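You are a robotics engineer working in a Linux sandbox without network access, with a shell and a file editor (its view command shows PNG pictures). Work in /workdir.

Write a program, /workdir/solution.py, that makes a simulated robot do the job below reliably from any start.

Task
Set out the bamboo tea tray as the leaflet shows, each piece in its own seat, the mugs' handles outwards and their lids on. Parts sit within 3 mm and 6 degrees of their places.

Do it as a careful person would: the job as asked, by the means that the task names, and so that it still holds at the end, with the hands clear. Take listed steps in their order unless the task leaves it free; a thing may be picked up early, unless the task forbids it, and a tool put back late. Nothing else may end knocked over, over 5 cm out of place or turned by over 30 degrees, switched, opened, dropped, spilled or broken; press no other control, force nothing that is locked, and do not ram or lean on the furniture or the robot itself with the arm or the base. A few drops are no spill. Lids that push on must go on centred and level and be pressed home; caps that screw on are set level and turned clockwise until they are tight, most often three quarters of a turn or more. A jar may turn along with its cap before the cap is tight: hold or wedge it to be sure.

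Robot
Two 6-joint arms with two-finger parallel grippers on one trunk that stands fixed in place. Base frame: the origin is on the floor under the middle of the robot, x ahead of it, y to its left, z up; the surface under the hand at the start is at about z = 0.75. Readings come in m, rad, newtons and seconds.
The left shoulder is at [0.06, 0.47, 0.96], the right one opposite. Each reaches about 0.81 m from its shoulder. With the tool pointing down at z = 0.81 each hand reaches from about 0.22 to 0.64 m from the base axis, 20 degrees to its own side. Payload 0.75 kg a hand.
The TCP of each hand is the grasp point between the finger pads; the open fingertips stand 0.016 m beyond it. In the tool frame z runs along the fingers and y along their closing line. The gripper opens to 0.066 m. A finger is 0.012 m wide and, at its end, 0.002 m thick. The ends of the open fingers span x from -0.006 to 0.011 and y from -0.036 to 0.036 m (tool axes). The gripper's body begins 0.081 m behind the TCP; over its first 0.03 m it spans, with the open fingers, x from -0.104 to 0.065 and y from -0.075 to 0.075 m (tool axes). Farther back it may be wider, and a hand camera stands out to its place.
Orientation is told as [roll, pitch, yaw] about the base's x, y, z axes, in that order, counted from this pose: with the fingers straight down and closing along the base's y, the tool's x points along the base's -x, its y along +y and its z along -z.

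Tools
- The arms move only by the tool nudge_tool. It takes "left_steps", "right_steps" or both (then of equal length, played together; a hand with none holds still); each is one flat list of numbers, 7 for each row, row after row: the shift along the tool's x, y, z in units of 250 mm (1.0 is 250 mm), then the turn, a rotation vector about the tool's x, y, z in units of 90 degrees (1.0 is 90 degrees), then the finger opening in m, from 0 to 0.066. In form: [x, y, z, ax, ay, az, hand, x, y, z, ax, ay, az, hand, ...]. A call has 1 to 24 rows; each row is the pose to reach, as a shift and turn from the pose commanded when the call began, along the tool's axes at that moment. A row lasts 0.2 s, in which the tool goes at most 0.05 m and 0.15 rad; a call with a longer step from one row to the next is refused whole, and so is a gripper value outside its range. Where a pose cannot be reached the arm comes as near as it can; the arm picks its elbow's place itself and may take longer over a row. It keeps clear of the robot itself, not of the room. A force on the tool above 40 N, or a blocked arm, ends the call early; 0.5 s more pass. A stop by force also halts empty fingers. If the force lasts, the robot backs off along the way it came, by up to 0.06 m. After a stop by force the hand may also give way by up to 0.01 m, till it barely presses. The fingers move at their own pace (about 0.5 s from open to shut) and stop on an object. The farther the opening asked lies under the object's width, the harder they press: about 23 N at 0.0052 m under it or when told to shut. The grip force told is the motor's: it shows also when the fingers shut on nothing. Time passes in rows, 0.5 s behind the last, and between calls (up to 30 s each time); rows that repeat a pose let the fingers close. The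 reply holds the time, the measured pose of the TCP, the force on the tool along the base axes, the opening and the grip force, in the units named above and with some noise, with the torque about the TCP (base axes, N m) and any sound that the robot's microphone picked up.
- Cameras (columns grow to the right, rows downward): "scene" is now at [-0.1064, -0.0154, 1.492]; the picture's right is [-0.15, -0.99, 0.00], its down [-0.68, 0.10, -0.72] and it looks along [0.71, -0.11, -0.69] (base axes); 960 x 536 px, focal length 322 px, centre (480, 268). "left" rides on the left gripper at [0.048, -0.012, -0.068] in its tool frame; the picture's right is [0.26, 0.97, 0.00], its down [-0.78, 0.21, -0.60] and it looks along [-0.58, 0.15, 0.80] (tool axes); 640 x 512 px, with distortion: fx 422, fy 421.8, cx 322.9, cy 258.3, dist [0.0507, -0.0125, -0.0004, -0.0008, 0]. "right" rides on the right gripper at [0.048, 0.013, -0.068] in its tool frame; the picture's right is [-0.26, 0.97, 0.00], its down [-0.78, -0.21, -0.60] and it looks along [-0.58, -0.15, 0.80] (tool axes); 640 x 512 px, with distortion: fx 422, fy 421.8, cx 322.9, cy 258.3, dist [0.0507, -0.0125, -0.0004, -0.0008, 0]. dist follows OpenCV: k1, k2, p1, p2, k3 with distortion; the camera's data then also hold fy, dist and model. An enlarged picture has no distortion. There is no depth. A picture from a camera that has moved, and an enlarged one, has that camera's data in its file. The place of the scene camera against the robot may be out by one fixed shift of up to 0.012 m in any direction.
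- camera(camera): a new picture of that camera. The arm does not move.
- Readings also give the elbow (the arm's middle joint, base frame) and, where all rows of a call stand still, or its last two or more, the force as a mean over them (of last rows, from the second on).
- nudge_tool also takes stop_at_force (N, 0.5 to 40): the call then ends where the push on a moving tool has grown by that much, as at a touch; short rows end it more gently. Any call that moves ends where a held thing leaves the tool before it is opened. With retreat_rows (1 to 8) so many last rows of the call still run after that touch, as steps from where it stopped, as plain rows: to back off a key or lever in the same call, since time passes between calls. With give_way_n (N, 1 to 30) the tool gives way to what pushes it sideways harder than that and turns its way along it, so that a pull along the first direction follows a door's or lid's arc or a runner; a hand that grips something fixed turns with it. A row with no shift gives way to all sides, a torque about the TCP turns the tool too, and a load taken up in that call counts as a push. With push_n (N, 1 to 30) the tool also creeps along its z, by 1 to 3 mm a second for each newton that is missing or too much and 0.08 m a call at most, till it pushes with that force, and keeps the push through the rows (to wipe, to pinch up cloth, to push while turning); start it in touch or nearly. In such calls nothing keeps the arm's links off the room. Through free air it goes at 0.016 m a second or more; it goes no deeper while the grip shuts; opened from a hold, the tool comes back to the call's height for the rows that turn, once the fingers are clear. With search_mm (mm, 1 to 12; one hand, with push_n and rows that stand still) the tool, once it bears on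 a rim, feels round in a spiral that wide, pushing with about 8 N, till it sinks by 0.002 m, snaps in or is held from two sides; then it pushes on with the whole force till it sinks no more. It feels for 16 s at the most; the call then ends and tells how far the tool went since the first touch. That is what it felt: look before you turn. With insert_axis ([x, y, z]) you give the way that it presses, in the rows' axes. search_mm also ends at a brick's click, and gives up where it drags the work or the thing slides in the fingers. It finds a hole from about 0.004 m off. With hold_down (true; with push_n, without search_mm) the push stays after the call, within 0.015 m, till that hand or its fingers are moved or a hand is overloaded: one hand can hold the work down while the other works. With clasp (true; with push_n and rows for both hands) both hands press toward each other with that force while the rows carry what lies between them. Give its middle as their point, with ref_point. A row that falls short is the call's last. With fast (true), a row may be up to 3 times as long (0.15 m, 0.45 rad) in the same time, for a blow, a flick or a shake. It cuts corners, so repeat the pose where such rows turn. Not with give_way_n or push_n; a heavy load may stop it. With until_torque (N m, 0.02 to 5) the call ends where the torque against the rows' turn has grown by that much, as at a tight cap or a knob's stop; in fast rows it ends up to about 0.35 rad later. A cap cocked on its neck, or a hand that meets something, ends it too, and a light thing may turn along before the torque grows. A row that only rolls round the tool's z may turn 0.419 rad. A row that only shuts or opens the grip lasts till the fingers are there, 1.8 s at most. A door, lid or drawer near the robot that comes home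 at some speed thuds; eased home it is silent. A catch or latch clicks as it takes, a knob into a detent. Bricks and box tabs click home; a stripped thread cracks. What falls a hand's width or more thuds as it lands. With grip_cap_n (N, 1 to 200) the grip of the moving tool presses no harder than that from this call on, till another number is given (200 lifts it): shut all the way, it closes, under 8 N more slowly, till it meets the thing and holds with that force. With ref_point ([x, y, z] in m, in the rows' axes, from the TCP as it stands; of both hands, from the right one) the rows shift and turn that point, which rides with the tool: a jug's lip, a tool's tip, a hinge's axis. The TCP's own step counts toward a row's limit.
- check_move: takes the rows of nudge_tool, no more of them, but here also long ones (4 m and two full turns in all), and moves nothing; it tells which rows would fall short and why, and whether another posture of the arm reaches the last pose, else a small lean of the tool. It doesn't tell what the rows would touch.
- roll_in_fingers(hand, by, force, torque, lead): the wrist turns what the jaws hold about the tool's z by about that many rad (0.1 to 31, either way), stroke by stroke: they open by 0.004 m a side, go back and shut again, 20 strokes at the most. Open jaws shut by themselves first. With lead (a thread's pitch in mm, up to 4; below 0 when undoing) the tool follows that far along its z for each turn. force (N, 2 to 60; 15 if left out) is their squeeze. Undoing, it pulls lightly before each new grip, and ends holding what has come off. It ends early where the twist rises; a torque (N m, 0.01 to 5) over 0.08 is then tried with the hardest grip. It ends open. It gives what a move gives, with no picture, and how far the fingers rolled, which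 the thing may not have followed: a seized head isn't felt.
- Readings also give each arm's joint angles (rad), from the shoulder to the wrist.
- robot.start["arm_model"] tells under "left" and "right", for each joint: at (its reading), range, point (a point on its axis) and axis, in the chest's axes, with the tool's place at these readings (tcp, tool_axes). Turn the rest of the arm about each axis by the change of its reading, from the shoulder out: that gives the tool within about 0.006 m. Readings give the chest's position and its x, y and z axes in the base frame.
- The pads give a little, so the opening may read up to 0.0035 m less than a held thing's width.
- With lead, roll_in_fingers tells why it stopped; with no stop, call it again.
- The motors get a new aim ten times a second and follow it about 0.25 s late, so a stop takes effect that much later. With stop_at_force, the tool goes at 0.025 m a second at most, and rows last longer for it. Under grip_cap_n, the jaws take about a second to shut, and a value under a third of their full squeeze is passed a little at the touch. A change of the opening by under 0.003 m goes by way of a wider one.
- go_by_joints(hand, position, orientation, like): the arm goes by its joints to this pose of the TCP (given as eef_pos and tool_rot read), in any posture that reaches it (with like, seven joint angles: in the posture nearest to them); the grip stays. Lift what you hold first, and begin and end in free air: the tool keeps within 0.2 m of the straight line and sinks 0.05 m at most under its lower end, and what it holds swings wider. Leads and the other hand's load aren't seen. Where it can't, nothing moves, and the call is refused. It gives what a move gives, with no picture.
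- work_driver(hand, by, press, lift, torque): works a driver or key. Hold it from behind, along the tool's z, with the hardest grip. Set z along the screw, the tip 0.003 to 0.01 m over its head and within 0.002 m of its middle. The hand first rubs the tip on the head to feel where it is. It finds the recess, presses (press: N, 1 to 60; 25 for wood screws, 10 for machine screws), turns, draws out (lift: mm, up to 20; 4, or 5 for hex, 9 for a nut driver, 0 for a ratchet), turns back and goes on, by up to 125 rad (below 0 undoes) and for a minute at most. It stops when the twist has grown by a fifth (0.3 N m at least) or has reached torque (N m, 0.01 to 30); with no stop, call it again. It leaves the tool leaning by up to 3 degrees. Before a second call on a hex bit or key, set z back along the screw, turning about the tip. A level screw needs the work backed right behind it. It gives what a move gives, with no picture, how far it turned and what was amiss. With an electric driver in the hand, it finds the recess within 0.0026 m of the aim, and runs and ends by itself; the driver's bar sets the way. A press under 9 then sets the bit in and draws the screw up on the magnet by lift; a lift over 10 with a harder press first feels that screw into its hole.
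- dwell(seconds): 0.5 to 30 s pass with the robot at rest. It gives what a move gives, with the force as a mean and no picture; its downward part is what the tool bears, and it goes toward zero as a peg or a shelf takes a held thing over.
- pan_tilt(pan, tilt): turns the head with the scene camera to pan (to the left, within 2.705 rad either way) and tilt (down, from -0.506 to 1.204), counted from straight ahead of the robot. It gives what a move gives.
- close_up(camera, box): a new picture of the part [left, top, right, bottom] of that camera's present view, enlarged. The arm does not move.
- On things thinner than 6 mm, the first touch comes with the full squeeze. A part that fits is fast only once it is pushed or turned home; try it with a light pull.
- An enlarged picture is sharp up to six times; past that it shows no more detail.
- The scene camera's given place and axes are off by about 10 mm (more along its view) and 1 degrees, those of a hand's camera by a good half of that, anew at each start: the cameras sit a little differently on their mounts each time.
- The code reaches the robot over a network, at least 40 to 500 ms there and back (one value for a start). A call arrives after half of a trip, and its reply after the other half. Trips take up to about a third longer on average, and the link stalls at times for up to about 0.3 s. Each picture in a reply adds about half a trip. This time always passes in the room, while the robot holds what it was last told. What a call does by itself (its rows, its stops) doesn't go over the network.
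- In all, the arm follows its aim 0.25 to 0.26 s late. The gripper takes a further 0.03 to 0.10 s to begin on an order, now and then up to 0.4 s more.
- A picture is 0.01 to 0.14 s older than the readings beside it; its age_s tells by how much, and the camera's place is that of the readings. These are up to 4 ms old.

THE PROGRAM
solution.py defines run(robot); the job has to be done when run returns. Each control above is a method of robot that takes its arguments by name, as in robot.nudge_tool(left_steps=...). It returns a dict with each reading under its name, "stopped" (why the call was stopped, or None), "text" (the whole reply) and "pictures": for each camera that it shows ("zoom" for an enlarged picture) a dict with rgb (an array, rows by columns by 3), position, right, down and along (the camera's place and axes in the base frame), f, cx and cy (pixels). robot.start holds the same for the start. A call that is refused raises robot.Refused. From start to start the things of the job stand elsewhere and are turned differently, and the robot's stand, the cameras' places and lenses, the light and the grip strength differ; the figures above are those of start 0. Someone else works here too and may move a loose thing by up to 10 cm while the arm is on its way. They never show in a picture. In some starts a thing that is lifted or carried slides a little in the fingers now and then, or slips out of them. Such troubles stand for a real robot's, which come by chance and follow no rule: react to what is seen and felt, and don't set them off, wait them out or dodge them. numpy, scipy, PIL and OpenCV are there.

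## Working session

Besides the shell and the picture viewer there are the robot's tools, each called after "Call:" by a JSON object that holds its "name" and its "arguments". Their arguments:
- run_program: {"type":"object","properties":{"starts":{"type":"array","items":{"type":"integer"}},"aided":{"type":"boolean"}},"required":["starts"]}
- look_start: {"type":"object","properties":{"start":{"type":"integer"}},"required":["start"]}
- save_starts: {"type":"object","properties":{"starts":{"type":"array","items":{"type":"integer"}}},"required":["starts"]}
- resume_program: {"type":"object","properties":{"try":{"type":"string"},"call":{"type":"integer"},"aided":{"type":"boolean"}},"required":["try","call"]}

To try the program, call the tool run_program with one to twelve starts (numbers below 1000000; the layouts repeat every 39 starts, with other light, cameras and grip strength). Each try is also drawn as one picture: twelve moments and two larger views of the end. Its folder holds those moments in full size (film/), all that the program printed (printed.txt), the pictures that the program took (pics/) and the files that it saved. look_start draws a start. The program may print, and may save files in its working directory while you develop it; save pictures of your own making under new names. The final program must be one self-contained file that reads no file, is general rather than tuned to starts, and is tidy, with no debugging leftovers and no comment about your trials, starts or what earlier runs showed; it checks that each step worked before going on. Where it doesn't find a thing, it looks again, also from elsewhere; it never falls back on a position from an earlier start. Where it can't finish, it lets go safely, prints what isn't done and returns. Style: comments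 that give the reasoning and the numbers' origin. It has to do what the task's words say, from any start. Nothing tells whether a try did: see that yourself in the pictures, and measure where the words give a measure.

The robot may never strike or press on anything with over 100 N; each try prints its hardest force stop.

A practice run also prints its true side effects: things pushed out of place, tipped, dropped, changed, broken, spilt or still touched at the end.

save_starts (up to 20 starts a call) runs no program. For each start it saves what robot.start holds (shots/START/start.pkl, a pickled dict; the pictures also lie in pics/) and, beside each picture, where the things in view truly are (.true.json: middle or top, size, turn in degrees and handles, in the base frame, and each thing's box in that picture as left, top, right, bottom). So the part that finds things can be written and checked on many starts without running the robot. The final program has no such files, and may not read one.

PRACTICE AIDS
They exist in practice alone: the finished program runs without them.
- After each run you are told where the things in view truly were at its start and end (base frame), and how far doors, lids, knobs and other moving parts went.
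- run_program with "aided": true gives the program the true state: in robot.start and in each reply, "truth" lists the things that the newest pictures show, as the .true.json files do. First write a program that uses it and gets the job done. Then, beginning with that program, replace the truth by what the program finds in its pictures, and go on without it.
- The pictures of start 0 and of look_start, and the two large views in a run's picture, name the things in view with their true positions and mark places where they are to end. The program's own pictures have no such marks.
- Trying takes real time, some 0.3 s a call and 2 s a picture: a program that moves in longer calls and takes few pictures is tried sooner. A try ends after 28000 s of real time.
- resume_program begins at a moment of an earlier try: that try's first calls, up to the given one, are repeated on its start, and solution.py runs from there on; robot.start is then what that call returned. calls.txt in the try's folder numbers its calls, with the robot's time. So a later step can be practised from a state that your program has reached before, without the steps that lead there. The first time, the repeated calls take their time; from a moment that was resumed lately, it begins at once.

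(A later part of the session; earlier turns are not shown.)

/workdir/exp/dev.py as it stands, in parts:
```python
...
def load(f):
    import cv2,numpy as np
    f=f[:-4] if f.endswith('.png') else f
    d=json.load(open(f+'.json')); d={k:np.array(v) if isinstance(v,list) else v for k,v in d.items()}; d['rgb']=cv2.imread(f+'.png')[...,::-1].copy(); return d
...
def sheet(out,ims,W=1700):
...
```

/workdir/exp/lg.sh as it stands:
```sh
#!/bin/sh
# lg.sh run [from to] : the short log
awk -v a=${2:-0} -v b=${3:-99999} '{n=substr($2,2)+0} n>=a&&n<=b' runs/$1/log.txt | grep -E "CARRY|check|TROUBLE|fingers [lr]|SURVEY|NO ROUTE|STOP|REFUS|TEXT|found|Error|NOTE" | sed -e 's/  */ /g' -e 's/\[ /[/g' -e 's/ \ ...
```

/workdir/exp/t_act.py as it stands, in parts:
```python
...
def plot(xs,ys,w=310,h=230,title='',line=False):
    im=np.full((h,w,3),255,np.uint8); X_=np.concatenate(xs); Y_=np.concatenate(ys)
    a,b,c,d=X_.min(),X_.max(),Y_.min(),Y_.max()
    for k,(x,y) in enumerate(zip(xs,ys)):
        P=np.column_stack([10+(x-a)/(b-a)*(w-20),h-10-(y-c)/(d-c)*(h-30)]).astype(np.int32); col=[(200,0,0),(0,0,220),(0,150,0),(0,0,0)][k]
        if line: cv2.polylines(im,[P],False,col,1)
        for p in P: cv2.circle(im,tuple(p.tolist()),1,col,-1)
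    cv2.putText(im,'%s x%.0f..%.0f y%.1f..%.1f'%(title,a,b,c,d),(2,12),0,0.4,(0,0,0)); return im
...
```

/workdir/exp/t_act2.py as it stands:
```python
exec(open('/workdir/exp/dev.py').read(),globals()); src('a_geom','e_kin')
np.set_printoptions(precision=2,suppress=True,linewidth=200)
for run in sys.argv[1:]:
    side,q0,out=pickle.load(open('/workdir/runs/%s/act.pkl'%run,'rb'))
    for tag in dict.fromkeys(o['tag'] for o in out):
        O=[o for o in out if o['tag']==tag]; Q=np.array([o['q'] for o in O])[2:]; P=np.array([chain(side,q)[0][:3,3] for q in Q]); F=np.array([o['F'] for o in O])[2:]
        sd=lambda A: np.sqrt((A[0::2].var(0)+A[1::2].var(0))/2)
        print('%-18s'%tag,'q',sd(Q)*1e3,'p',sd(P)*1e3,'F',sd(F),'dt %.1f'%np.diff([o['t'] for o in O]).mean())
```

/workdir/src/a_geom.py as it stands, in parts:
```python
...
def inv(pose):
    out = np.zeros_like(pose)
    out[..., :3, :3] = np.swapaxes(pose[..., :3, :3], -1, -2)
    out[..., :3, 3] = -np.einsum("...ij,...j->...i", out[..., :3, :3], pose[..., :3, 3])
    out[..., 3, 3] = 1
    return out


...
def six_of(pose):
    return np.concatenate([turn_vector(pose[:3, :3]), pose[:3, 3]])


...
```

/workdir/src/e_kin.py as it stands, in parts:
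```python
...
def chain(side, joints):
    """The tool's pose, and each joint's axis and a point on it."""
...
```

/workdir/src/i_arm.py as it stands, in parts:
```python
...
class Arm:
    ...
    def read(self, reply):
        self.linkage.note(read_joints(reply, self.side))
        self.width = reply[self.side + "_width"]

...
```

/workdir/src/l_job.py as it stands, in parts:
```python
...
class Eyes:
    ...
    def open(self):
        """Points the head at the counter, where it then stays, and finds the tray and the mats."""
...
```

Call:
{"name": "run_program", "arguments": {"starts": [0,1,2], "aided": true}}

```text
start 0: the program ran to its end; ended at 140 s after 147 calls; force stops 0; side effects: none; picture: runs/012_start0/film.png
truly, at the start (base frame, m): bamboo tea tray middle [0.54, 0.005, 0.77], turned -90.0 degrees; infuser mug middle [0.643, 0.481, 0.794], turned 110.0 degrees; tea infuser middle [0.523, 0.533, 0.782], turned 150.0 degrees; wooden mug lid middle [0.358, 0.243, 0.77], turned 158.0 degrees; tray spoon middle [0.437, 0.302, 0.764], turned 9.0 degrees; infuser mug middle [0.646, 0.246, 0.801], turned 0.0 degrees; tea infuser middle [0.407, 0.452, 0.787], turned 39.0 degrees; wooden mug lid middle [0.371, -0.012, 0.764], turned -171.0 degrees; tray spoon middle [0.615, 0.322, 0.771], turned -90.0 degrees; tea organiser middle [0.64, -0.312, 0.778], turned -90.0 degrees; divider middle [0.485, -0.222, 0.784], turned -90.0 degrees; milk portion middle [0.485, -0.33, 0.771], turned -90.0 degrees; divider middle [0.485, -0.272, 0.784], turned -90.0 degrees; milk portion middle [0.485, -0.4, 0.771], turned -90.0 degrees; breakfast tea carton middle [0.701, -0.148, 0.782], turned 21.0 degrees; masala tea carton middle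 [0.399, -0.473, 0.763], turned -136.0 degrees
truly, at the end (base frame, m): bamboo tea tray middle [0.54, 0.005, 0.77], turned -90.0 degrees; infuser mug middle [0.643, 0.481, 0.794], turned 110.0 degrees; tea infuser middle [0.523, 0.533, 0.782], turned 150.0 degrees; wooden mug lid middle [0.358, 0.243, 0.77], turned 158.0 degrees; tray spoon middle [0.437, 0.302, 0.764], turned 9.0 degrees; infuser mug middle [0.646, 0.246, 0.801], turned 0.0 degrees; tea infuser middle [0.407, 0.452, 0.787], turned 39.0 degrees; wooden mug lid middle [0.371, -0.012, 0.764], turned -171.0 degrees; tray spoon middle [0.615, 0.322, 0.771], turned -90.0 degrees; tea organiser middle [0.64, -0.312, 0.778], turned -90.0 degrees; divider middle [0.485, -0.222, 0.784], turned -90.0 degrees; milk portion middle [0.485, -0.33, 0.771], turned -90.0 degrees; divider middle [0.485, -0.272, 0.784], turned -90.0 degrees; milk portion middle [0.485, -0.4, 0.771], turned -90.0 degrees; breakfast tea carton middle [0.701, -0.148, 0.782], turned 21.0 degrees; masala tea carton middle [0.399, -0.473, 0.763], turned -136.0 degrees

start 1: the program ran to its end; ended at 229 s after 123 calls; force stops 0; side effects: none; picture: runs/012_start1/film.png
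truly, at the start (base frame, m): bamboo tea tray middle [0.44, -0.095, 0.77], turned -90.0 degrees; infuser mug middle [0.575, 0.363, 0.793], turned -44.0 degrees; tea infuser middle [0.345, 0.14, 0.79], turned 92.0 degrees; wooden mug lid middle [0.259, 0.05, 0.764], turned 169.0 degrees; tray spoon middle [0.303, 0.23, 0.765], turned -114.0 degrees; infuser mug middle [0.627, 0.135, 0.797], turned -107.0 degrees; tea infuser middle [0.475, 0.165, 0.79], turned -13.0 degrees; wooden mug lid middle [0.251, 0.318, 0.769], turned 175.0 degrees; tray spoon middle [0.507, 0.232, 0.771], turned 88.0 degrees; tea organiser middle [0.54, -0.412, 0.778], turned -90.0 degrees; divider middle [0.385, -0.322, 0.784], turned -90.0 degrees; milk portion middle [0.385, -0.43, 0.771], turned -90.0 degrees; divider middle [0.385, -0.372, 0.784], turned -90.0 degrees; milk portion middle [0.307, -0.592, 0.763], turned 6.0 degrees; breakfast tea carton middle [0.465, -0.412, 0.79], turned -90.0 degrees; masala tea carton middle [0.465, -0.49, 0.79], turned -90.0 degrees
truly, at the end (base frame, m): bamboo tea tray middle [0.44, -0.095, 0.77], turned -90.0 degrees; infuser mug middle [0.575, 0.363, 0.793], turned -44.0 degrees; tea infuser middle [0.345, 0.14, 0.79], turned 92.0 degrees; wooden mug lid middle [0.259, 0.05, 0.764], turned 169.0 degrees; tray spoon middle [0.303, 0.23, 0.765], turned -114.0 degrees; infuser mug middle [0.627, 0.135, 0.797], turned -107.0 degrees; tea infuser middle [0.475, 0.165, 0.79], turned -13.0 degrees; wooden mug lid middle [0.251, 0.318, 0.769], turned 175.0 degrees; tray spoon middle [0.507, 0.232, 0.771], turned 88.0 degrees; tea organiser middle [0.54, -0.412, 0.778], turned -90.0 degrees; divider middle [0.385, -0.322, 0.784], turned -90.0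 degrees; milk portion middle [0.385, -0.43, 0.771], turned -90.0 degrees; divider middle [0.385, -0.372, 0.784], turned -90.0 degrees; milk portion middle [0.307, -0.592, 0.763], turned 6.0 degrees; breakfast tea carton middle [0.465, -0.412, 0.79], turned -90.0 degrees; masala tea carton middle [0.465, -0.49, 0.79], turned -90.0 degrees

start 2: the program ran to its end; ended at 182 s after 99 calls; force stops 0; side effects: none; picture: runs/012_start2/film.png
truly, at the start (base frame, m): bamboo tea tray middle [0.44, -0.045, 0.77], turned -90.0 degrees; infuser mug middle [0.552, 0.428, 0.793], turned -165.0 degrees; tea infuser middle [0.436, 0.192, 0.79], turned 170.0 degrees; wooden mug lid middle [0.274, 0.374, 0.772], turned 15.0 degrees; tray spoon middle [0.355, 0.272, 0.771], turned -90.0 degrees; infuser mug middle [0.548, 0.192, 0.801], turned 90.0 degrees; tea infuser middle [0.419, 0.434, 0.782], turned -5.0 degrees; wooden mug lid middle [0.325, 0.196, 0.772], turned -90.0 degrees; tray spoon middle [0.548, 0.339, 0.764], turned 98.0 degrees; tea organiser middle [0.54, -0.362, 0.778], turned -90.0 degrees; divider middle [0.385, -0.272, 0.784], turned -90.0 degrees; milk portion middle [0.238, -0.105, 0.763], turned 81.0 degrees; divider middle [0.385, -0.322, 0.784], turned -90.0 degrees; milk portion middle [0.294, -0.54, 0.763], turned -146.0 degrees; breakfast tea carton middle [0.465, -0.362, 0.79], turned -90.0 degrees; masala tea carton middle [0.465, -0.44, 0.79], turned -90.0 degrees
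truly, at the end (base frame, m): bamboo tea tray middle [0.44, -0.045, 0.77], turned -90.0 degrees; infuser mug middle [0.552, 0.428, 0.793], turned -165.0 degrees; tea infuser middle [0.436, 0.192, 0.79], turned 170.0 degrees; wooden mug lid middle [0.274, 0.374, 0.772], turned 15.0 degrees; tray spoon middle [0.355, 0.272, 0.771], turned -90.0 degrees; infuser mug middle [0.548, 0.192, 0.801], turned 90.0 degrees; tea infuser middle [0.419, 0.434, 0.782], turned -5.0 degrees; wooden mug lid middle [0.325, 0.196, 0.772], turned -90.0 degrees; tray spoon middle [0.548, 0.339, 0.764], turned 98.0 degrees; tea organiser middle [0.54, -0.362, 0.778], turned -90.0 degrees; divider middle [0.385, -0.272, 0.784], turned -90.0 degrees; milk portion middle [0.238, -0.105, 0.763], turned 81.0 degrees; divider middle [0.385, -0.322, 0.784], turned -90.0 degrees; milk portion middle [0.294, -0.54, 0.763], turned -146.0 degrees; breakfast tea carton middle [0.465, -0.362, 0.79], turned -90.0 degrees; masala tea carton middle [0.465, -0.44, 0.79], turned -90.0 degrees
```

```bash
cd /workdir && python3 exp/t_act2.py 012_start0 012_start1 012_start2
```

```text
shift 0            q [0.08 0.94 0.8  0.14 1.07 0.05] p [0.17 0.12 0.33] F [2.03 1.91 0.75] dt 0.9
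shift 0.0001       q [0.26 0.58 0.86 0.57 0.78 0.15] p [0.07 0.15 0.54] F [0.54 0.69 0.49] dt 0.9
shift 0.01         q [0.38 0.11 0.06 0.14 0.05 0.11] p [0.14 0.15 0.09] F [0.29 0.44 0.51] dt 0.9
shift 0.1          q [0.3  0.21 0.25 0.16 0.74 0.08] p [0.16 0.11 0.17] F [2.38 2.46 0.95] dt 0.9
shift 0.3          q [0.08 0.51 1.43 0.01 0.72 0.08] p [0.17 0.23 0.41] F [1.91 2.4  0.82] dt 0.9
shift 1            q [0.04 0.29 0.71 0.05 0.16 0.02] p [0.09 0.11 0.11] F [1.96 1.97 0.93] dt 0.9
roll 0.1           q [0.1  0.22 1.48 0.08 0.94 0.12] p [0.16 0.15 0.39] F [2.9  2.88 1.46] dt 0.9
roll 1             q [0.07 0.21 1.53 0.09 0.83 0.02] p [0.15 0.16 0.44] F [2.56 2.7  0.97] dt 0.9
roll 4             q [0.14 0.33 0.99 0.07 0.91 0.16] p [0.06 0.15 0.46] F [3.09 3.1  1.17] dt 0.9
updown hold 1      q [0.13 0.43 2.55 0.11 1.54 0.1 ] p [0.29 0.27 0.74] F [0.53 0.69 0.62] dt 0.8
updown hold 3      q [0.19 0.36 2.28 0.41 1.47 0.41] p [0.25 0.27 0.75] F [0.89 1.02 0.73] dt 1.2
updown hold 12     q [0.29 0.18 2.22 0.16 1.   0.09] p [0.29 0.34 0.72] F [0.56 0.61 0.72] dt 3.0
updown ramp        q [0.14 0.22 1.68 0.11 1.2  0.1 ] p [0.14 0.2  0.55] F [0.9  0.9  0.53] dt 3.0
updown slow        q [0.1  0.22 2.76 0.12 1.68 0.09] p [0.31 0.33 0.88] F [0.65 0.51 0.47] dt 1.2
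there and back     q [0.11 1.41 3.17 0.37 1.63 0.14] p [0.39 0.42 1.73] F [1.02 0.92 0.61] dt 2.0
there and back 1   q [0.55 0.97 4.27 0.6  2.45 0.75] p [0.52 0.43 1.51] F [0.59 0.76 0.54] dt 1.6
wide               q [1.99 2.2  5.77 0.87 3.65 2.58] p [0.93 0.95 1.73] F [0.49 0.89 0.63] dt 2.4
jump               q [0.23 0.43 1.44 0.47 0.7  0.14] p [0.16 0.2  0.55] F [0. 0. 0.] dt 0.0
```

```bash
cd /workdir && cat > exp/t_act3.py <<'EOF'
exec(open('/workdir/exp/t_act.py').read().split('ims=[]')[0],globals())
ims=[]
for s in (0,1,2):
    side,q0,out=pickle.load(open('/workdir/runs/012_start%d/act.pkl'%s,'rb'))
    Q=np.array([o['q'] for o in out]); F=np.array([o['F'] for o in out]); n=np.arange(len(Q))
    ims+=[plot([n]*3,list(((Q-q0)*1e3).T[[1,2,4]]),640,260,'q124',True),plot([n]*3,list(((Q-q0)*1e3).T[[0,3,5]]),640,260,'q035',True),plot([n]*3,list(F.T),640,260,'F',True)]
side,q0,sag,band,out=pickle.load(open('/workdir/runs/011_start1/act.pkl','rb'))
F=np.array([o['F'] for o in out]); T=np.array([o['T'] for o in out]); n=np.arange(len(F))
D=np.array([six_of(inv(chain(side,q0)[0])@chain(side,o['q'])[0]) for o in out])*1e3
ims+=[plot([n]*3,list(D.T[:3]),640,260,'rot',True),plot([n]*3,list(D.T[3:]),640,260,'pos',True),plot([n]*3,list(F.T),640,260,'F',True)]
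sheet('/workdir/tmp/a.png',ims,1930)
EOF
python3 exp/t_act3.py
```

```text
(no output)
```

View /workdir/tmp/a.png

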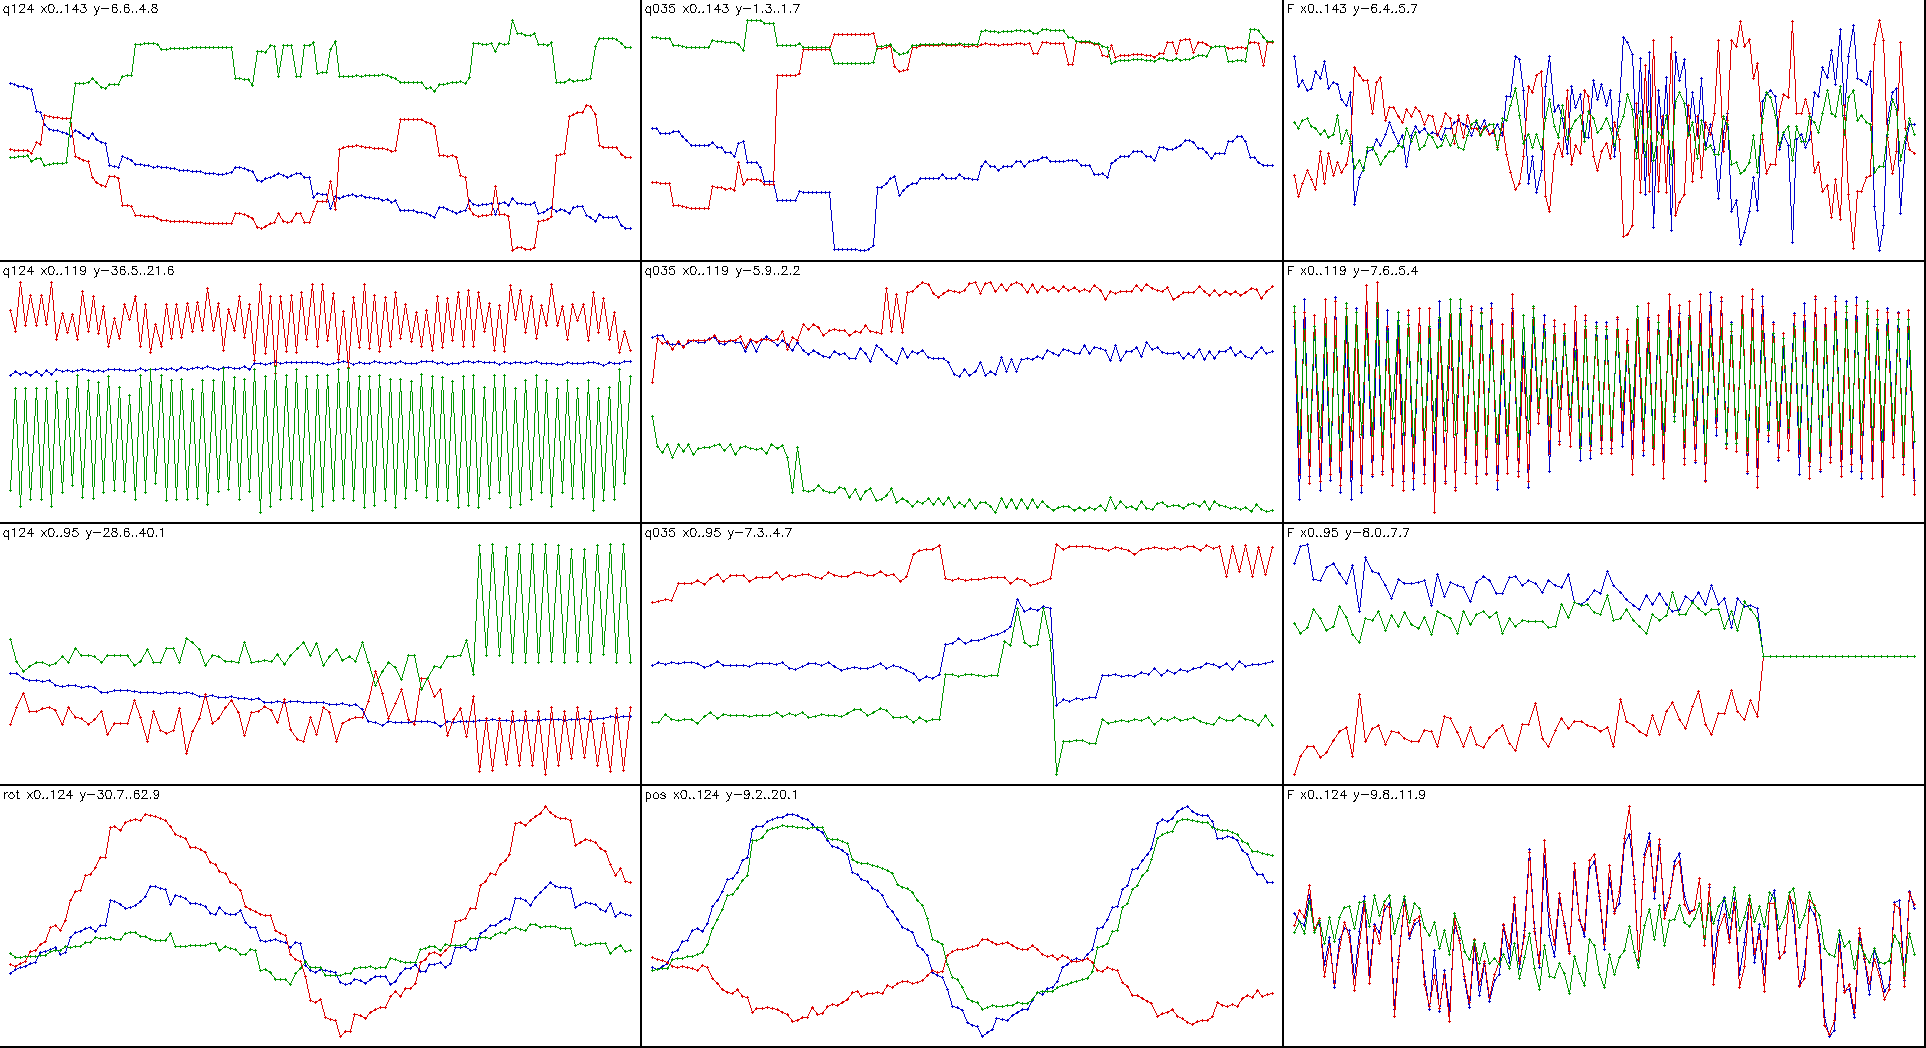

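```bash
cd /workdir && for r in 009_start1 009_start3 009_start6; do echo == $r; exp/lg.sh $r | grep -E "CARRY|toseat|TROUB" | sed -e 's/est-true.*//' -e 's/True //' | cut -c7-130 | head -42; done
```

```text
== 009_start1
c32 CARRY organiser [539.9 -411.8 777.5] seat [75. -3. 6.] right cost 0.2 w42 pad[0. 0.3 26.2] lean 10>10 seat drop 0
c46 organiser inhand [0.9 0.7 -0.3 0.4 -2.5 -1.4] toseat [-0.7 -0.9 -0.4 3.6 0.4 30.3] 
c49 organiser inhand [0.8 0.7 -0.2 0.4 -2.5 -1.5] toseat [0.1 0.2 0.1 0.3 0. 13.6] 
 c54 organiser inhand [0.4 0.8 -0.1 0.2 -1.8 -1.2] toseat [-0. 0.2 0.2 0.3 1.1 8.8] 
 c57 organiser inhand [0.3 0.3 0.4 -0.4 2.2 1.2] toseat [0.4 -0.1 0.4 -0.6 0.7 16.4] 
 c63 organiser inhand [0.4 0.5 0.6 -0. 2.3 0.8] toseat [0.2 -0.6 -0. 2.5 2.1 10.7] 
 c66 organiser inhand [0.3 0.4 0.5 0. 2.3 0.7] toseat [-0.2 0.1 0.2 -0.8 -0.5 13.5] 
 c72 organiser inhand [-0.2 -2.7 0.6 1. 2.2 0.6] toseat [3.2 0.6 -0. 0.3 2.3 6.9] 
 c75 organiser inhand [-0. -2.6 0.7 1. 2.2 0.5] toseat [-0.1 -0.1 0.1 -0.5 0.6 14.8] 
 c81 organiser inhand [-0.1 -2.9 0.7 1. 2.2 0.7] toseat [0.1 0.3 -0.1 0.2 -0.2 0.6] 
 c86 organiser toseat [0.2 -0.1 0.1 0.4 -0.2 0.5] 
 c86 CARRY coffee stick [303.5 -387.3 800.8] seat [95. 108. 17.] right cost 0.5 w12 pad[0. 0.2 72.7] lean 30>30 seat drop 0
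 c98 coffee stick inhand [0.9 1. 0.5 -1. 2.5 -0.6] toseat [-1.4 -0.7 -0. 2.1 -3.2 51.7] 
 c101 coffee stick inhand [0.9 1.1 0.5 -0.9 2.5 -0.7] toseat [-0. 0. 0. 0.2 0.4 27.] 
 c107 coffee stick inhand [0.6 1.1 0.3 -0.7 2.5 -1.] toseat [0.1 0.3 -0. 0. -0. 16.9] 
 c112 coffee stick toseat [0.4 1.6 -0. -0.4 0.7 0.1] 
 c112 CARRY coffee stick [304. -487.6 800.7] seat [95. 146. 17.] right cost 1.1 w12 pad[0. 0.2 72.8] lean 40>40 seat drop 0
 c127 coffee stick inhand [1.8 0.8 1.5 -0.3 2.5 1.6] toseat [-3.1 0.5 -0. -3.5 -2.2 39.6] 
 c130 coffee stick inhand [1.7 1.2 1.5 -0.5 2.4 1.9] toseat [-0.5 0.9 0. -2.8 -1.5 21.4] 
 c134 coffee stick inhand [2.1 1.1 1.8 -0.5 2.2 2.1] toseat [-0.6 0.1 -0. -0.8 -1.1 19.3] 
 c139 coffee stick toseat [0.8 0.7 -0. 0.5 2.7 -3.5] 
 c139 CARRY coffee stick [527.9 19.3 811.2] seat [95. 108. 17.] left cost 0.8 w12 pad[0. 0.2 72.8] lean 29>40 seat drop 0
 c147 coffee stick toseat [6.2 9.1 -0. -11.6 9.5 1.9] 
 c159 coffee stick inhand [-3.2 -9.9 -2.7 4.6 -0.6 -8.2] toseat [-9.1 -2.9 -0. 2.1 -13.3 25.4] 
 c163 coffee stick inhand [0.2 -10.9 0.2 2.8 2. -4.7] toseat [-1.1 4.3 0. -4.2 -0. 33.8] 
 c169 coffee stick inhand [0.4 -9.7 0.3 3.3 1.7 -4.8] toseat [0.6 0.2 0. -1.5 -1. 21.4] 
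 c172 coffee stick inhand [0.7 -9.7 0.6 2.1 -0.1 -3.5] toseat [0. 0.9 -0. -4. 0.3 25.5] 
 c176 coffee stick inhand [0.7 -9.6 0.6 2.3 -0.2 -3.8] toseat [0. 0.1 0. -0. 0.6 16.7] 
 c181 coffee stick toseat [-0.5 1.1 0. -1.2 -0.8 -1.3] 
 c181 CARRY sugar stick [303.3 -336.6 800.2] seat [45. 108. 17.] right cost 0.4 w12 pad[0. 0.1 72.7] lean 20>20 seat drop 0
 c196 sugar stick inhand [0.5 -1.5 0.2 0.3 1.7 -1.9] toseat [0.3 -1.8 0. 2.1 0.1 46.9] 
 c199 sugar stick inhand [0.3 -1.6 0.1 0.5 1.5 -1.9] toseat [0.1 0.3 0. -1.4 -0.4 27.9] 
 c205 sugar stick inhand [0.4 -1.7 0.1 1. 1.9 -2.9] toseat [-0.1 0.1 0. -0.9 -0.5 16.3] 
 c210 sugar stick toseat [-0.1 -0.5 -0. -0.3 -0.6 -0.6] 
 c210 CARRY sugar stick [301.4 -437.3 801.6] seat [45. 146. 17.] right cost 0.5 w12 pad[0. 0.2 72.7] lean 30>30 seat drop 0
 c223 sugar stick inhand [0.8 -0.1 0.4 0.9 1.6 -1.2] toseat [-0.6 -0.9 0. 2.7 -3. 41.4] 
 c226 sugar stick inhand [0.8 -0.1 0.4 0.8 1.6 -1.1] toseat [0.2 -0.2 0. -0.7 1.2 34.2] 
 c232 sugar stick inhand [0.4 -0.2 0.2 1.1 1.7 -1.7] toseat [-0.1 0.6 -0. -0.6 -0.3 15.3] 
 c237 sugar stick toseat [0. 0.2 0. -0.5 -0.6 0.6] 
 c237 CARRY divider [383.3 -321.4 783.9] seat [0. 25. 4.] right cost 0.2 w4 pad[-0.3 0. 43.2] lean 11>10 seat drop 0
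 c240 TROUBLE in pick the divider lies otherwise than thought
 c248 CARRY divider [387. -374.2 776.4] seat [0. 25. 4.] right cost 0.2 w4 pad[-0.3 0. 43.2] lean 14>10 seat drop 0
== 009_start3
c32 CARRY mug [590.3 145.8 801.] seat [-62. -96. 4.] left cost 2.7 w4 pad[-30.2 10.7 73.2] lean 10>10 relay [304.4 -61.7 750
c38 TROUBLE in pick the mug is not where it was
 c46 CARRY mug [575.8 189.9 802.9] seat [-62. -96. 4.] left cost 2.5 w4 pad[-24.5 -20.6 73.2] lean 0>0 relay [305.8 -56.5 75
 c64 CARRY mug [310.4 -71.5 792.8] seat [-62. -96. 4.] right cost 0.0 w4 pad[-24.5 -20.6 73.2] lean 0>0 seat drop 0
 c77 mug inhand [0.7 -0.3 1.4 -0.1 -1.3 -0.4] toseat [-0.6 0.5 1.4 -0.7 -0.2 32.8] 
 c80 mug inhand [0.8 -0.3 1.4 -0. -1.3 -0.4] toseat [-0.1 0. 0. -0.5 -0.4 15.8] 
 c84 mug inhand [0.9 -0.4 1.2 0.1 -1.3 -0.3] toseat [-0.1 0.1 -0.2 0.5 -0.5 5.3] 
 c89 mug toseat [-0. -0.1 1. 0.1 0.1 4.4] 
 c89 CARRY mug [420.6 -206.7 801.1] seat [-62. -96. 4.] right cost 0.0 w4 pad[-24.5 -20.6 73.2] lean 0>0 seat drop 0
 c91 mug toseat [0. -0.1 1. 0.1 0.1 4.5] 
 c99 mug inhand [0.9 -0.1 0.9 0.2 -1.2 -0.5] toseat [-0.7 0.6 0.8 -0.9 -2.2 34.1] 
 c102 mug inhand [0.9 -0.1 0.9 0.2 -1.3 -0.4] toseat [-0.3 -0.1 -0.2 0.9 -2.5 15.3] 
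 c106 mug inhand [0.9 -0.1 0.7 0.3 -1.3 -0.3] toseat [0.1 0.2 -0.1 0.7 0.2 5.3] 
 c111 mug toseat [0. -0.1 -0.3 -0.2 1.6 4.2] 
 c111 CARRY mug [421.8 -206.4 800.9] seat [-62. -96. 4.] right cost 0.0 w4 pad[-24.5 -20.6 73.2] lean 0>0 seat drop 0
 c113 mug toseat [0. -0.1 -0.3 -0.3 1.6 4.4] 
 c121 mug inhand [0.7 -0.2 1.8 -0.5 -1.3 0.4] toseat [-0.5 0.5 1.8 -2.5 0.1 36.] 
 c124 mug inhand [0.8 -0.2 1.8 -0.4 -1.3 0.5] toseat [-0.2 0.1 -0. 0.8 -0.3 15.4] 
 c130 mug inhand [0.7 -0.2 1.6 -0.3 -1.3 0.5] toseat [-0.3 -0.2 -0.3 1.2 -0.5 5.] 
 c135 mug toseat [0. -0.1 -0.3 1. 0.2 4.3] 
 c135 CARRY mug [420.3 -207.6 801.] seat [-62. 96. 4.] right cost 0.1 w4 pad[-24.5 20.6 73.2] lean 0>0 seat drop 0
 c137 mug toseat [0.1 -0. 179.7 -193.1 -0.4 3.9] 
 c147 mug inhand [0.4 -0.1 0.3 0.1 -0.9 -0.5] toseat [0.5 0.7 0.2 -1.7 2.1 33.1] 
 c150 mug inhand [0.5 -0.1 0.3 0.1 -1. -0.5] toseat [0.1 0.3 -0. -0.6 -0.8 15.2] 
 c156 mug inhand [0.7 -0. 0.2 0.2 -1. -0.4] toseat [0.2 0.1 -0.1 -0.9 -1. 5.3] 
 c161 mug toseat [0. -0. -0.2 -0.2 -1.5 4.1] 
 c161 CARRY mug [423.2 18.1 800.7] seat [-62. 96. 4.] left cost 0.1 w4 pad[16. 27.7 73.2] lean 0>0 seat drop 0
 c167 mug toseat [0. -0. -0.1 -0.2 -1.5 4.3] 
 c175 mug inhand [-0.9 0.1 -3. -0.8 1.1 0.2] toseat [0.3 -0.1 -3.1 -1.8 2.2 34.7] 
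 c178 mug inhand [-1. 0.1 -3. -0.7 1.1 0.2] toseat [0.1 -0.1 0.1 -0.2 2.2 16.] 
 c184 mug inhand [-1.1 0.1 -3. -0.7 1. 0.3] toseat [0.2 -0.2 -0.1 0.9 1.9 5.1] 
 c189 mug toseat [0.1 -0. -0.5 0.6 1.7 4.2] 
 c189 CARRY mug [420. 18.9 800.9] seat [-62. 96. 4.] left cost 0.1 w4 pad[16. 27.7 73.2] lean 0>0 seat drop 0
 c191 mug toseat [0.1 -0. -0.6 0.6 1.8 4.3] 
 c199 mug inhand [-1. -0.3 -3.1 -0.7 1. -0.6] toseat [0.8 -1.2 -3. 3.2 3. 33.2] 
 c202 mug inhand [-1.1 -0.3 -3. -0.7 1. -0.7] toseat [0. -0.1 0.1 1. 1.3 17.8] 
 c207 mug inhand [-1.2 -0.2 -3. -0.7 1. -0.8] toseat [0.2 0. -0. -0.4 1.5 4.1] 
 c212 mug toseat [0.1 0. -0.3 -0.4 1.1 4.1] 
 c212 CARRY mug [420.6 18. 800.8] seat [-62. 96. 4.] left cost 0.1 w4 pad[16. 27.7 73.2] lean 0>0 seat drop 0
 c214 mug toseat [0.1 0. -0.3 -0.4 1.1 4.2] 
 c222 mug inhand [-0.7 0.2 -2.8 -1.1 1.4 -0.9] toseat [0.7 -0.4 -2.8 1. 3.3 28.8] 
 c225 mug inhand [-0.9 0.2 -2.8 -1.1 1.4 -1.1] toseat [-0.1 0.2 0.1 -1.4 0.3 18.3] 
== 009_start6
 c36 CARRY spoon [476.2 531.2 761.] seat [-50. 24. 11.] left cost 0.4 w6 pad[0. 0. 8.2] lean 5>0 seat drop 0
 c49 spoon inhand [0.6 0.3 0.1 0.6 0.3 -1.6] toseat [0.6 -0.5 -0.2 0.5 -1.4 29.1] 
 c52 spoon inhand [1. 0.7 0.1 0.8 0.4 -2.3] toseat [0.6 -0.3 0.1 0.1 0.8 12.] 
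 c56 spoon inhand [1.7 0.1 0.3 0.4 0.7 -1.3] toseat [0.5 0.5 0.3 -0.6 -0.3 3.4] 
 c61 spoon toseat [-0.1 0.5 0.2 -0.4 0.6 1.2] 
 c85 CARRY coffee stick [359.2 -194.6 800.6] seat [95. 108. 17.] left cost 1.5 w12 pad[0. 0.2 72.8] lean 40>40 seat drop 0
 c99 coffee stick inhand [0.2 -1.1 0.2 1.1 -0.6 -1.2] toseat [0.7 -1.1 0. 2.8 -0.1 45.5] 
 c102 coffee stick inhand [0.1 0.1 0.1 0.4 -0. 1.1] toseat [-0.9 1. -0. -0.7 -0.8 29.2] 
 c108 coffee stick inhand [0.1 0.9 0.1 0.7 -0. 0.4] toseat [-0.4 -0.4 0. 3.7 -2. 23.1] 
 c111 coffee stick inhand [0. 1.1 0. 0.5 -0. 0.8] toseat [0. 0.4 -0. -0.1 -1.1 28.8] 
 c117 coffee stick inhand [-0.1 1.7 -0. 0.8 -0.1 0.3] toseat [-0.3 0.5 -0. 0.1 -0.6 16.2] 
 c122 coffee stick toseat [-0.9 3.6 -0. -3.4 -1.4 -2.3] 
 c122 CARRY coffee stick [358.2 -294.9 800.5] seat [95. 146. 17.] right cost 5.4 w12 pad[0. 0.1 72.7] lean 20>40 HAND left c
 c143 coffee stick toseat [20.2 0.1 -0. -211.6 -219.6 44.] 
 c146 coffee stick toseat [20.2 0.1 0. -211.6 -219.6 44.2] 
 c162 coffee stick inhand [0. 0.8 0. 0.1 -0. 0.6] toseat [-0.1 0.9 -0. -1.5 -1.9 43.9] 
 c165 coffee stick inhand [0. 1. 0. 0.1 0. 0.8] toseat [0.1 0.2 0. 0.4 -0.3 27.5] 
 c169 coffee stick inhand [-0.1 2. -0.2 0.4 0.2 1.3] toseat [0.2 0.2 -0. 1.6 -0.4 22.3] 
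 c172 coffee stick inhand [-0.2 2. -0.2 0.4 0.2 1.4] toseat [0.1 0.1 -0. 0.1 0.2 25.9] 
 c175 coffee stick inhand [-0.5 4.4 -0.6 0. 0.3 1.9] toseat [0.4 2. 0. -0.7 -0.4 21.] 
 c178 coffee stick inhand [-0.4 4.3 -0.5 -0. 0.2 1.8] toseat [-0.1 -0.3 0. 2.2 -1.9 29.] 
 c184 coffee stick inhand [-0.2 3.7 -0.2 -0.1 0.1 1.2] toseat [-0.6 -1.5 0. 4.7 -2. 22.4] 
 c187 coffee stick inhand [-0.2 3.9 -0.2 -0.1 0.1 1.4] toseat [0.1 0. -0. 0.8 1. 27.3] 
 c191 coffee stick inhand [-0.1 3.8 -0.1 -0.1 0.1 1.2] toseat [-0.3 -0.8 -0. 3.1 -1.2 22.2] 
 c194 coffee stick inhand [-0.1 3.8 -0.1 -0.1 0.1 1.3] toseat [0.2 0.1 0. 0.4 0.8 26.4] 
 c198 coffee stick inhand [-0.4 5.3 -0.4 -0.1 0.2 1.9] toseat [0.2 1.2 -0. -0.6 -0.4 20.6] 
 c201 coffee stick inhand [-0.3 5.1 -0.4 -0.2 0.2 1.8] toseat [-0.2 -0.3 0. 1.6 -0.5 28.8] 
 c206 coffee stick inhand [-0.2 4.7 -0.2 -0.2 0.2 1.6] toseat [-0.7 -1. -0. 3.2 -3. 22.4] 
 c209 coffee stick inhand [-0.2 4.7 -0.2 -0.3 0.1 1.6] toseat [0.1 -0.1 -0. 0.7 -0.5 27.3] 
 c214 coffee stick inhand [-0.2 4.9 -0.2 -0.2 0.2 1.6] toseat [-0.2 -0.5 0. 3.1 -1.5 22.3] 
 c217 coffee stick inhand [-0.1 4.8 -0.2 -0.3 0.2 1.6] toseat [-0.1 -0.4 0. 1.8 -0.2 27.8] 
 c221 coffee stick inhand [-0.1 4.8 -0.1 -0.3 0.1 1.6] toseat [-0.3 -0.5 0. 2.8 -2.7 22.5] 
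 c221 TROUBLE in put_down the coffee stick does not go into its seat
 c232 CARRY coffee stick [519.5 233.1 829.] seat [95. 146. 17.] left cost 0.4 w12 pad[0. 0.2 72.7] lean 11>30 seat drop 0
 c238 TROUBLE in pick the coffee stick lies otherwise than thought
```

```bash
cd /workdir && grep -E " see " runs/009_start2/log.txt | awk '{n=substr($2,2)+0} n>=76&&n<=103' | cut -c1-200; python3 exp/ov.py 009_start2 1 0 79 81 88 91 43 46
```

```text
 149.1 c76   see 76_zoom tra:0.93 org:0.79 mug:0.99 grecar:0.84 lefmat:0.52 rigmat:0.76 inf:0.80
 161.7 c79   see 79_right rigmat:0.92 div:0.67 div:0.90 tra:0.95
 164.8 c81   see 81_right rigmat:0.94 div:0.51 div:0.91 tra:0.75
 185.5 c88   see 88_right tra:0.94 org:0.90 div:0.57
 185.5 c89   see 89_zoom tra:0.86 org:0.80 mug:0.97 lefmat:0.52 inf:0.83 rigmat:0.68
 189.9 c91   see 91_right tra:0.91 org:0.89 div:0.84
 189.9 c92   see 92_zoom tra:0.89 org:0.77 mug:0.95 lefmat:0.52 inf:0.83 rigmat:0.71
 199.6 c97   see 97_right tra:0.93 org:0.93 div:0.87
 199.6 c98   see 98_zoom tra:0.89 org:0.83 mug:0.96 lefmat:0.52 inf:0.82 rigmat:0.80
 207.9 c102   see 102_right tra:0.87 org:0.76 div:0.77 lefmat:0.56
 207.9 c103   see 103_zoom tra:0.90 org:0.80 mug:0.96 lefmat:0.52 inf:0.81 rigmat:0.72
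```

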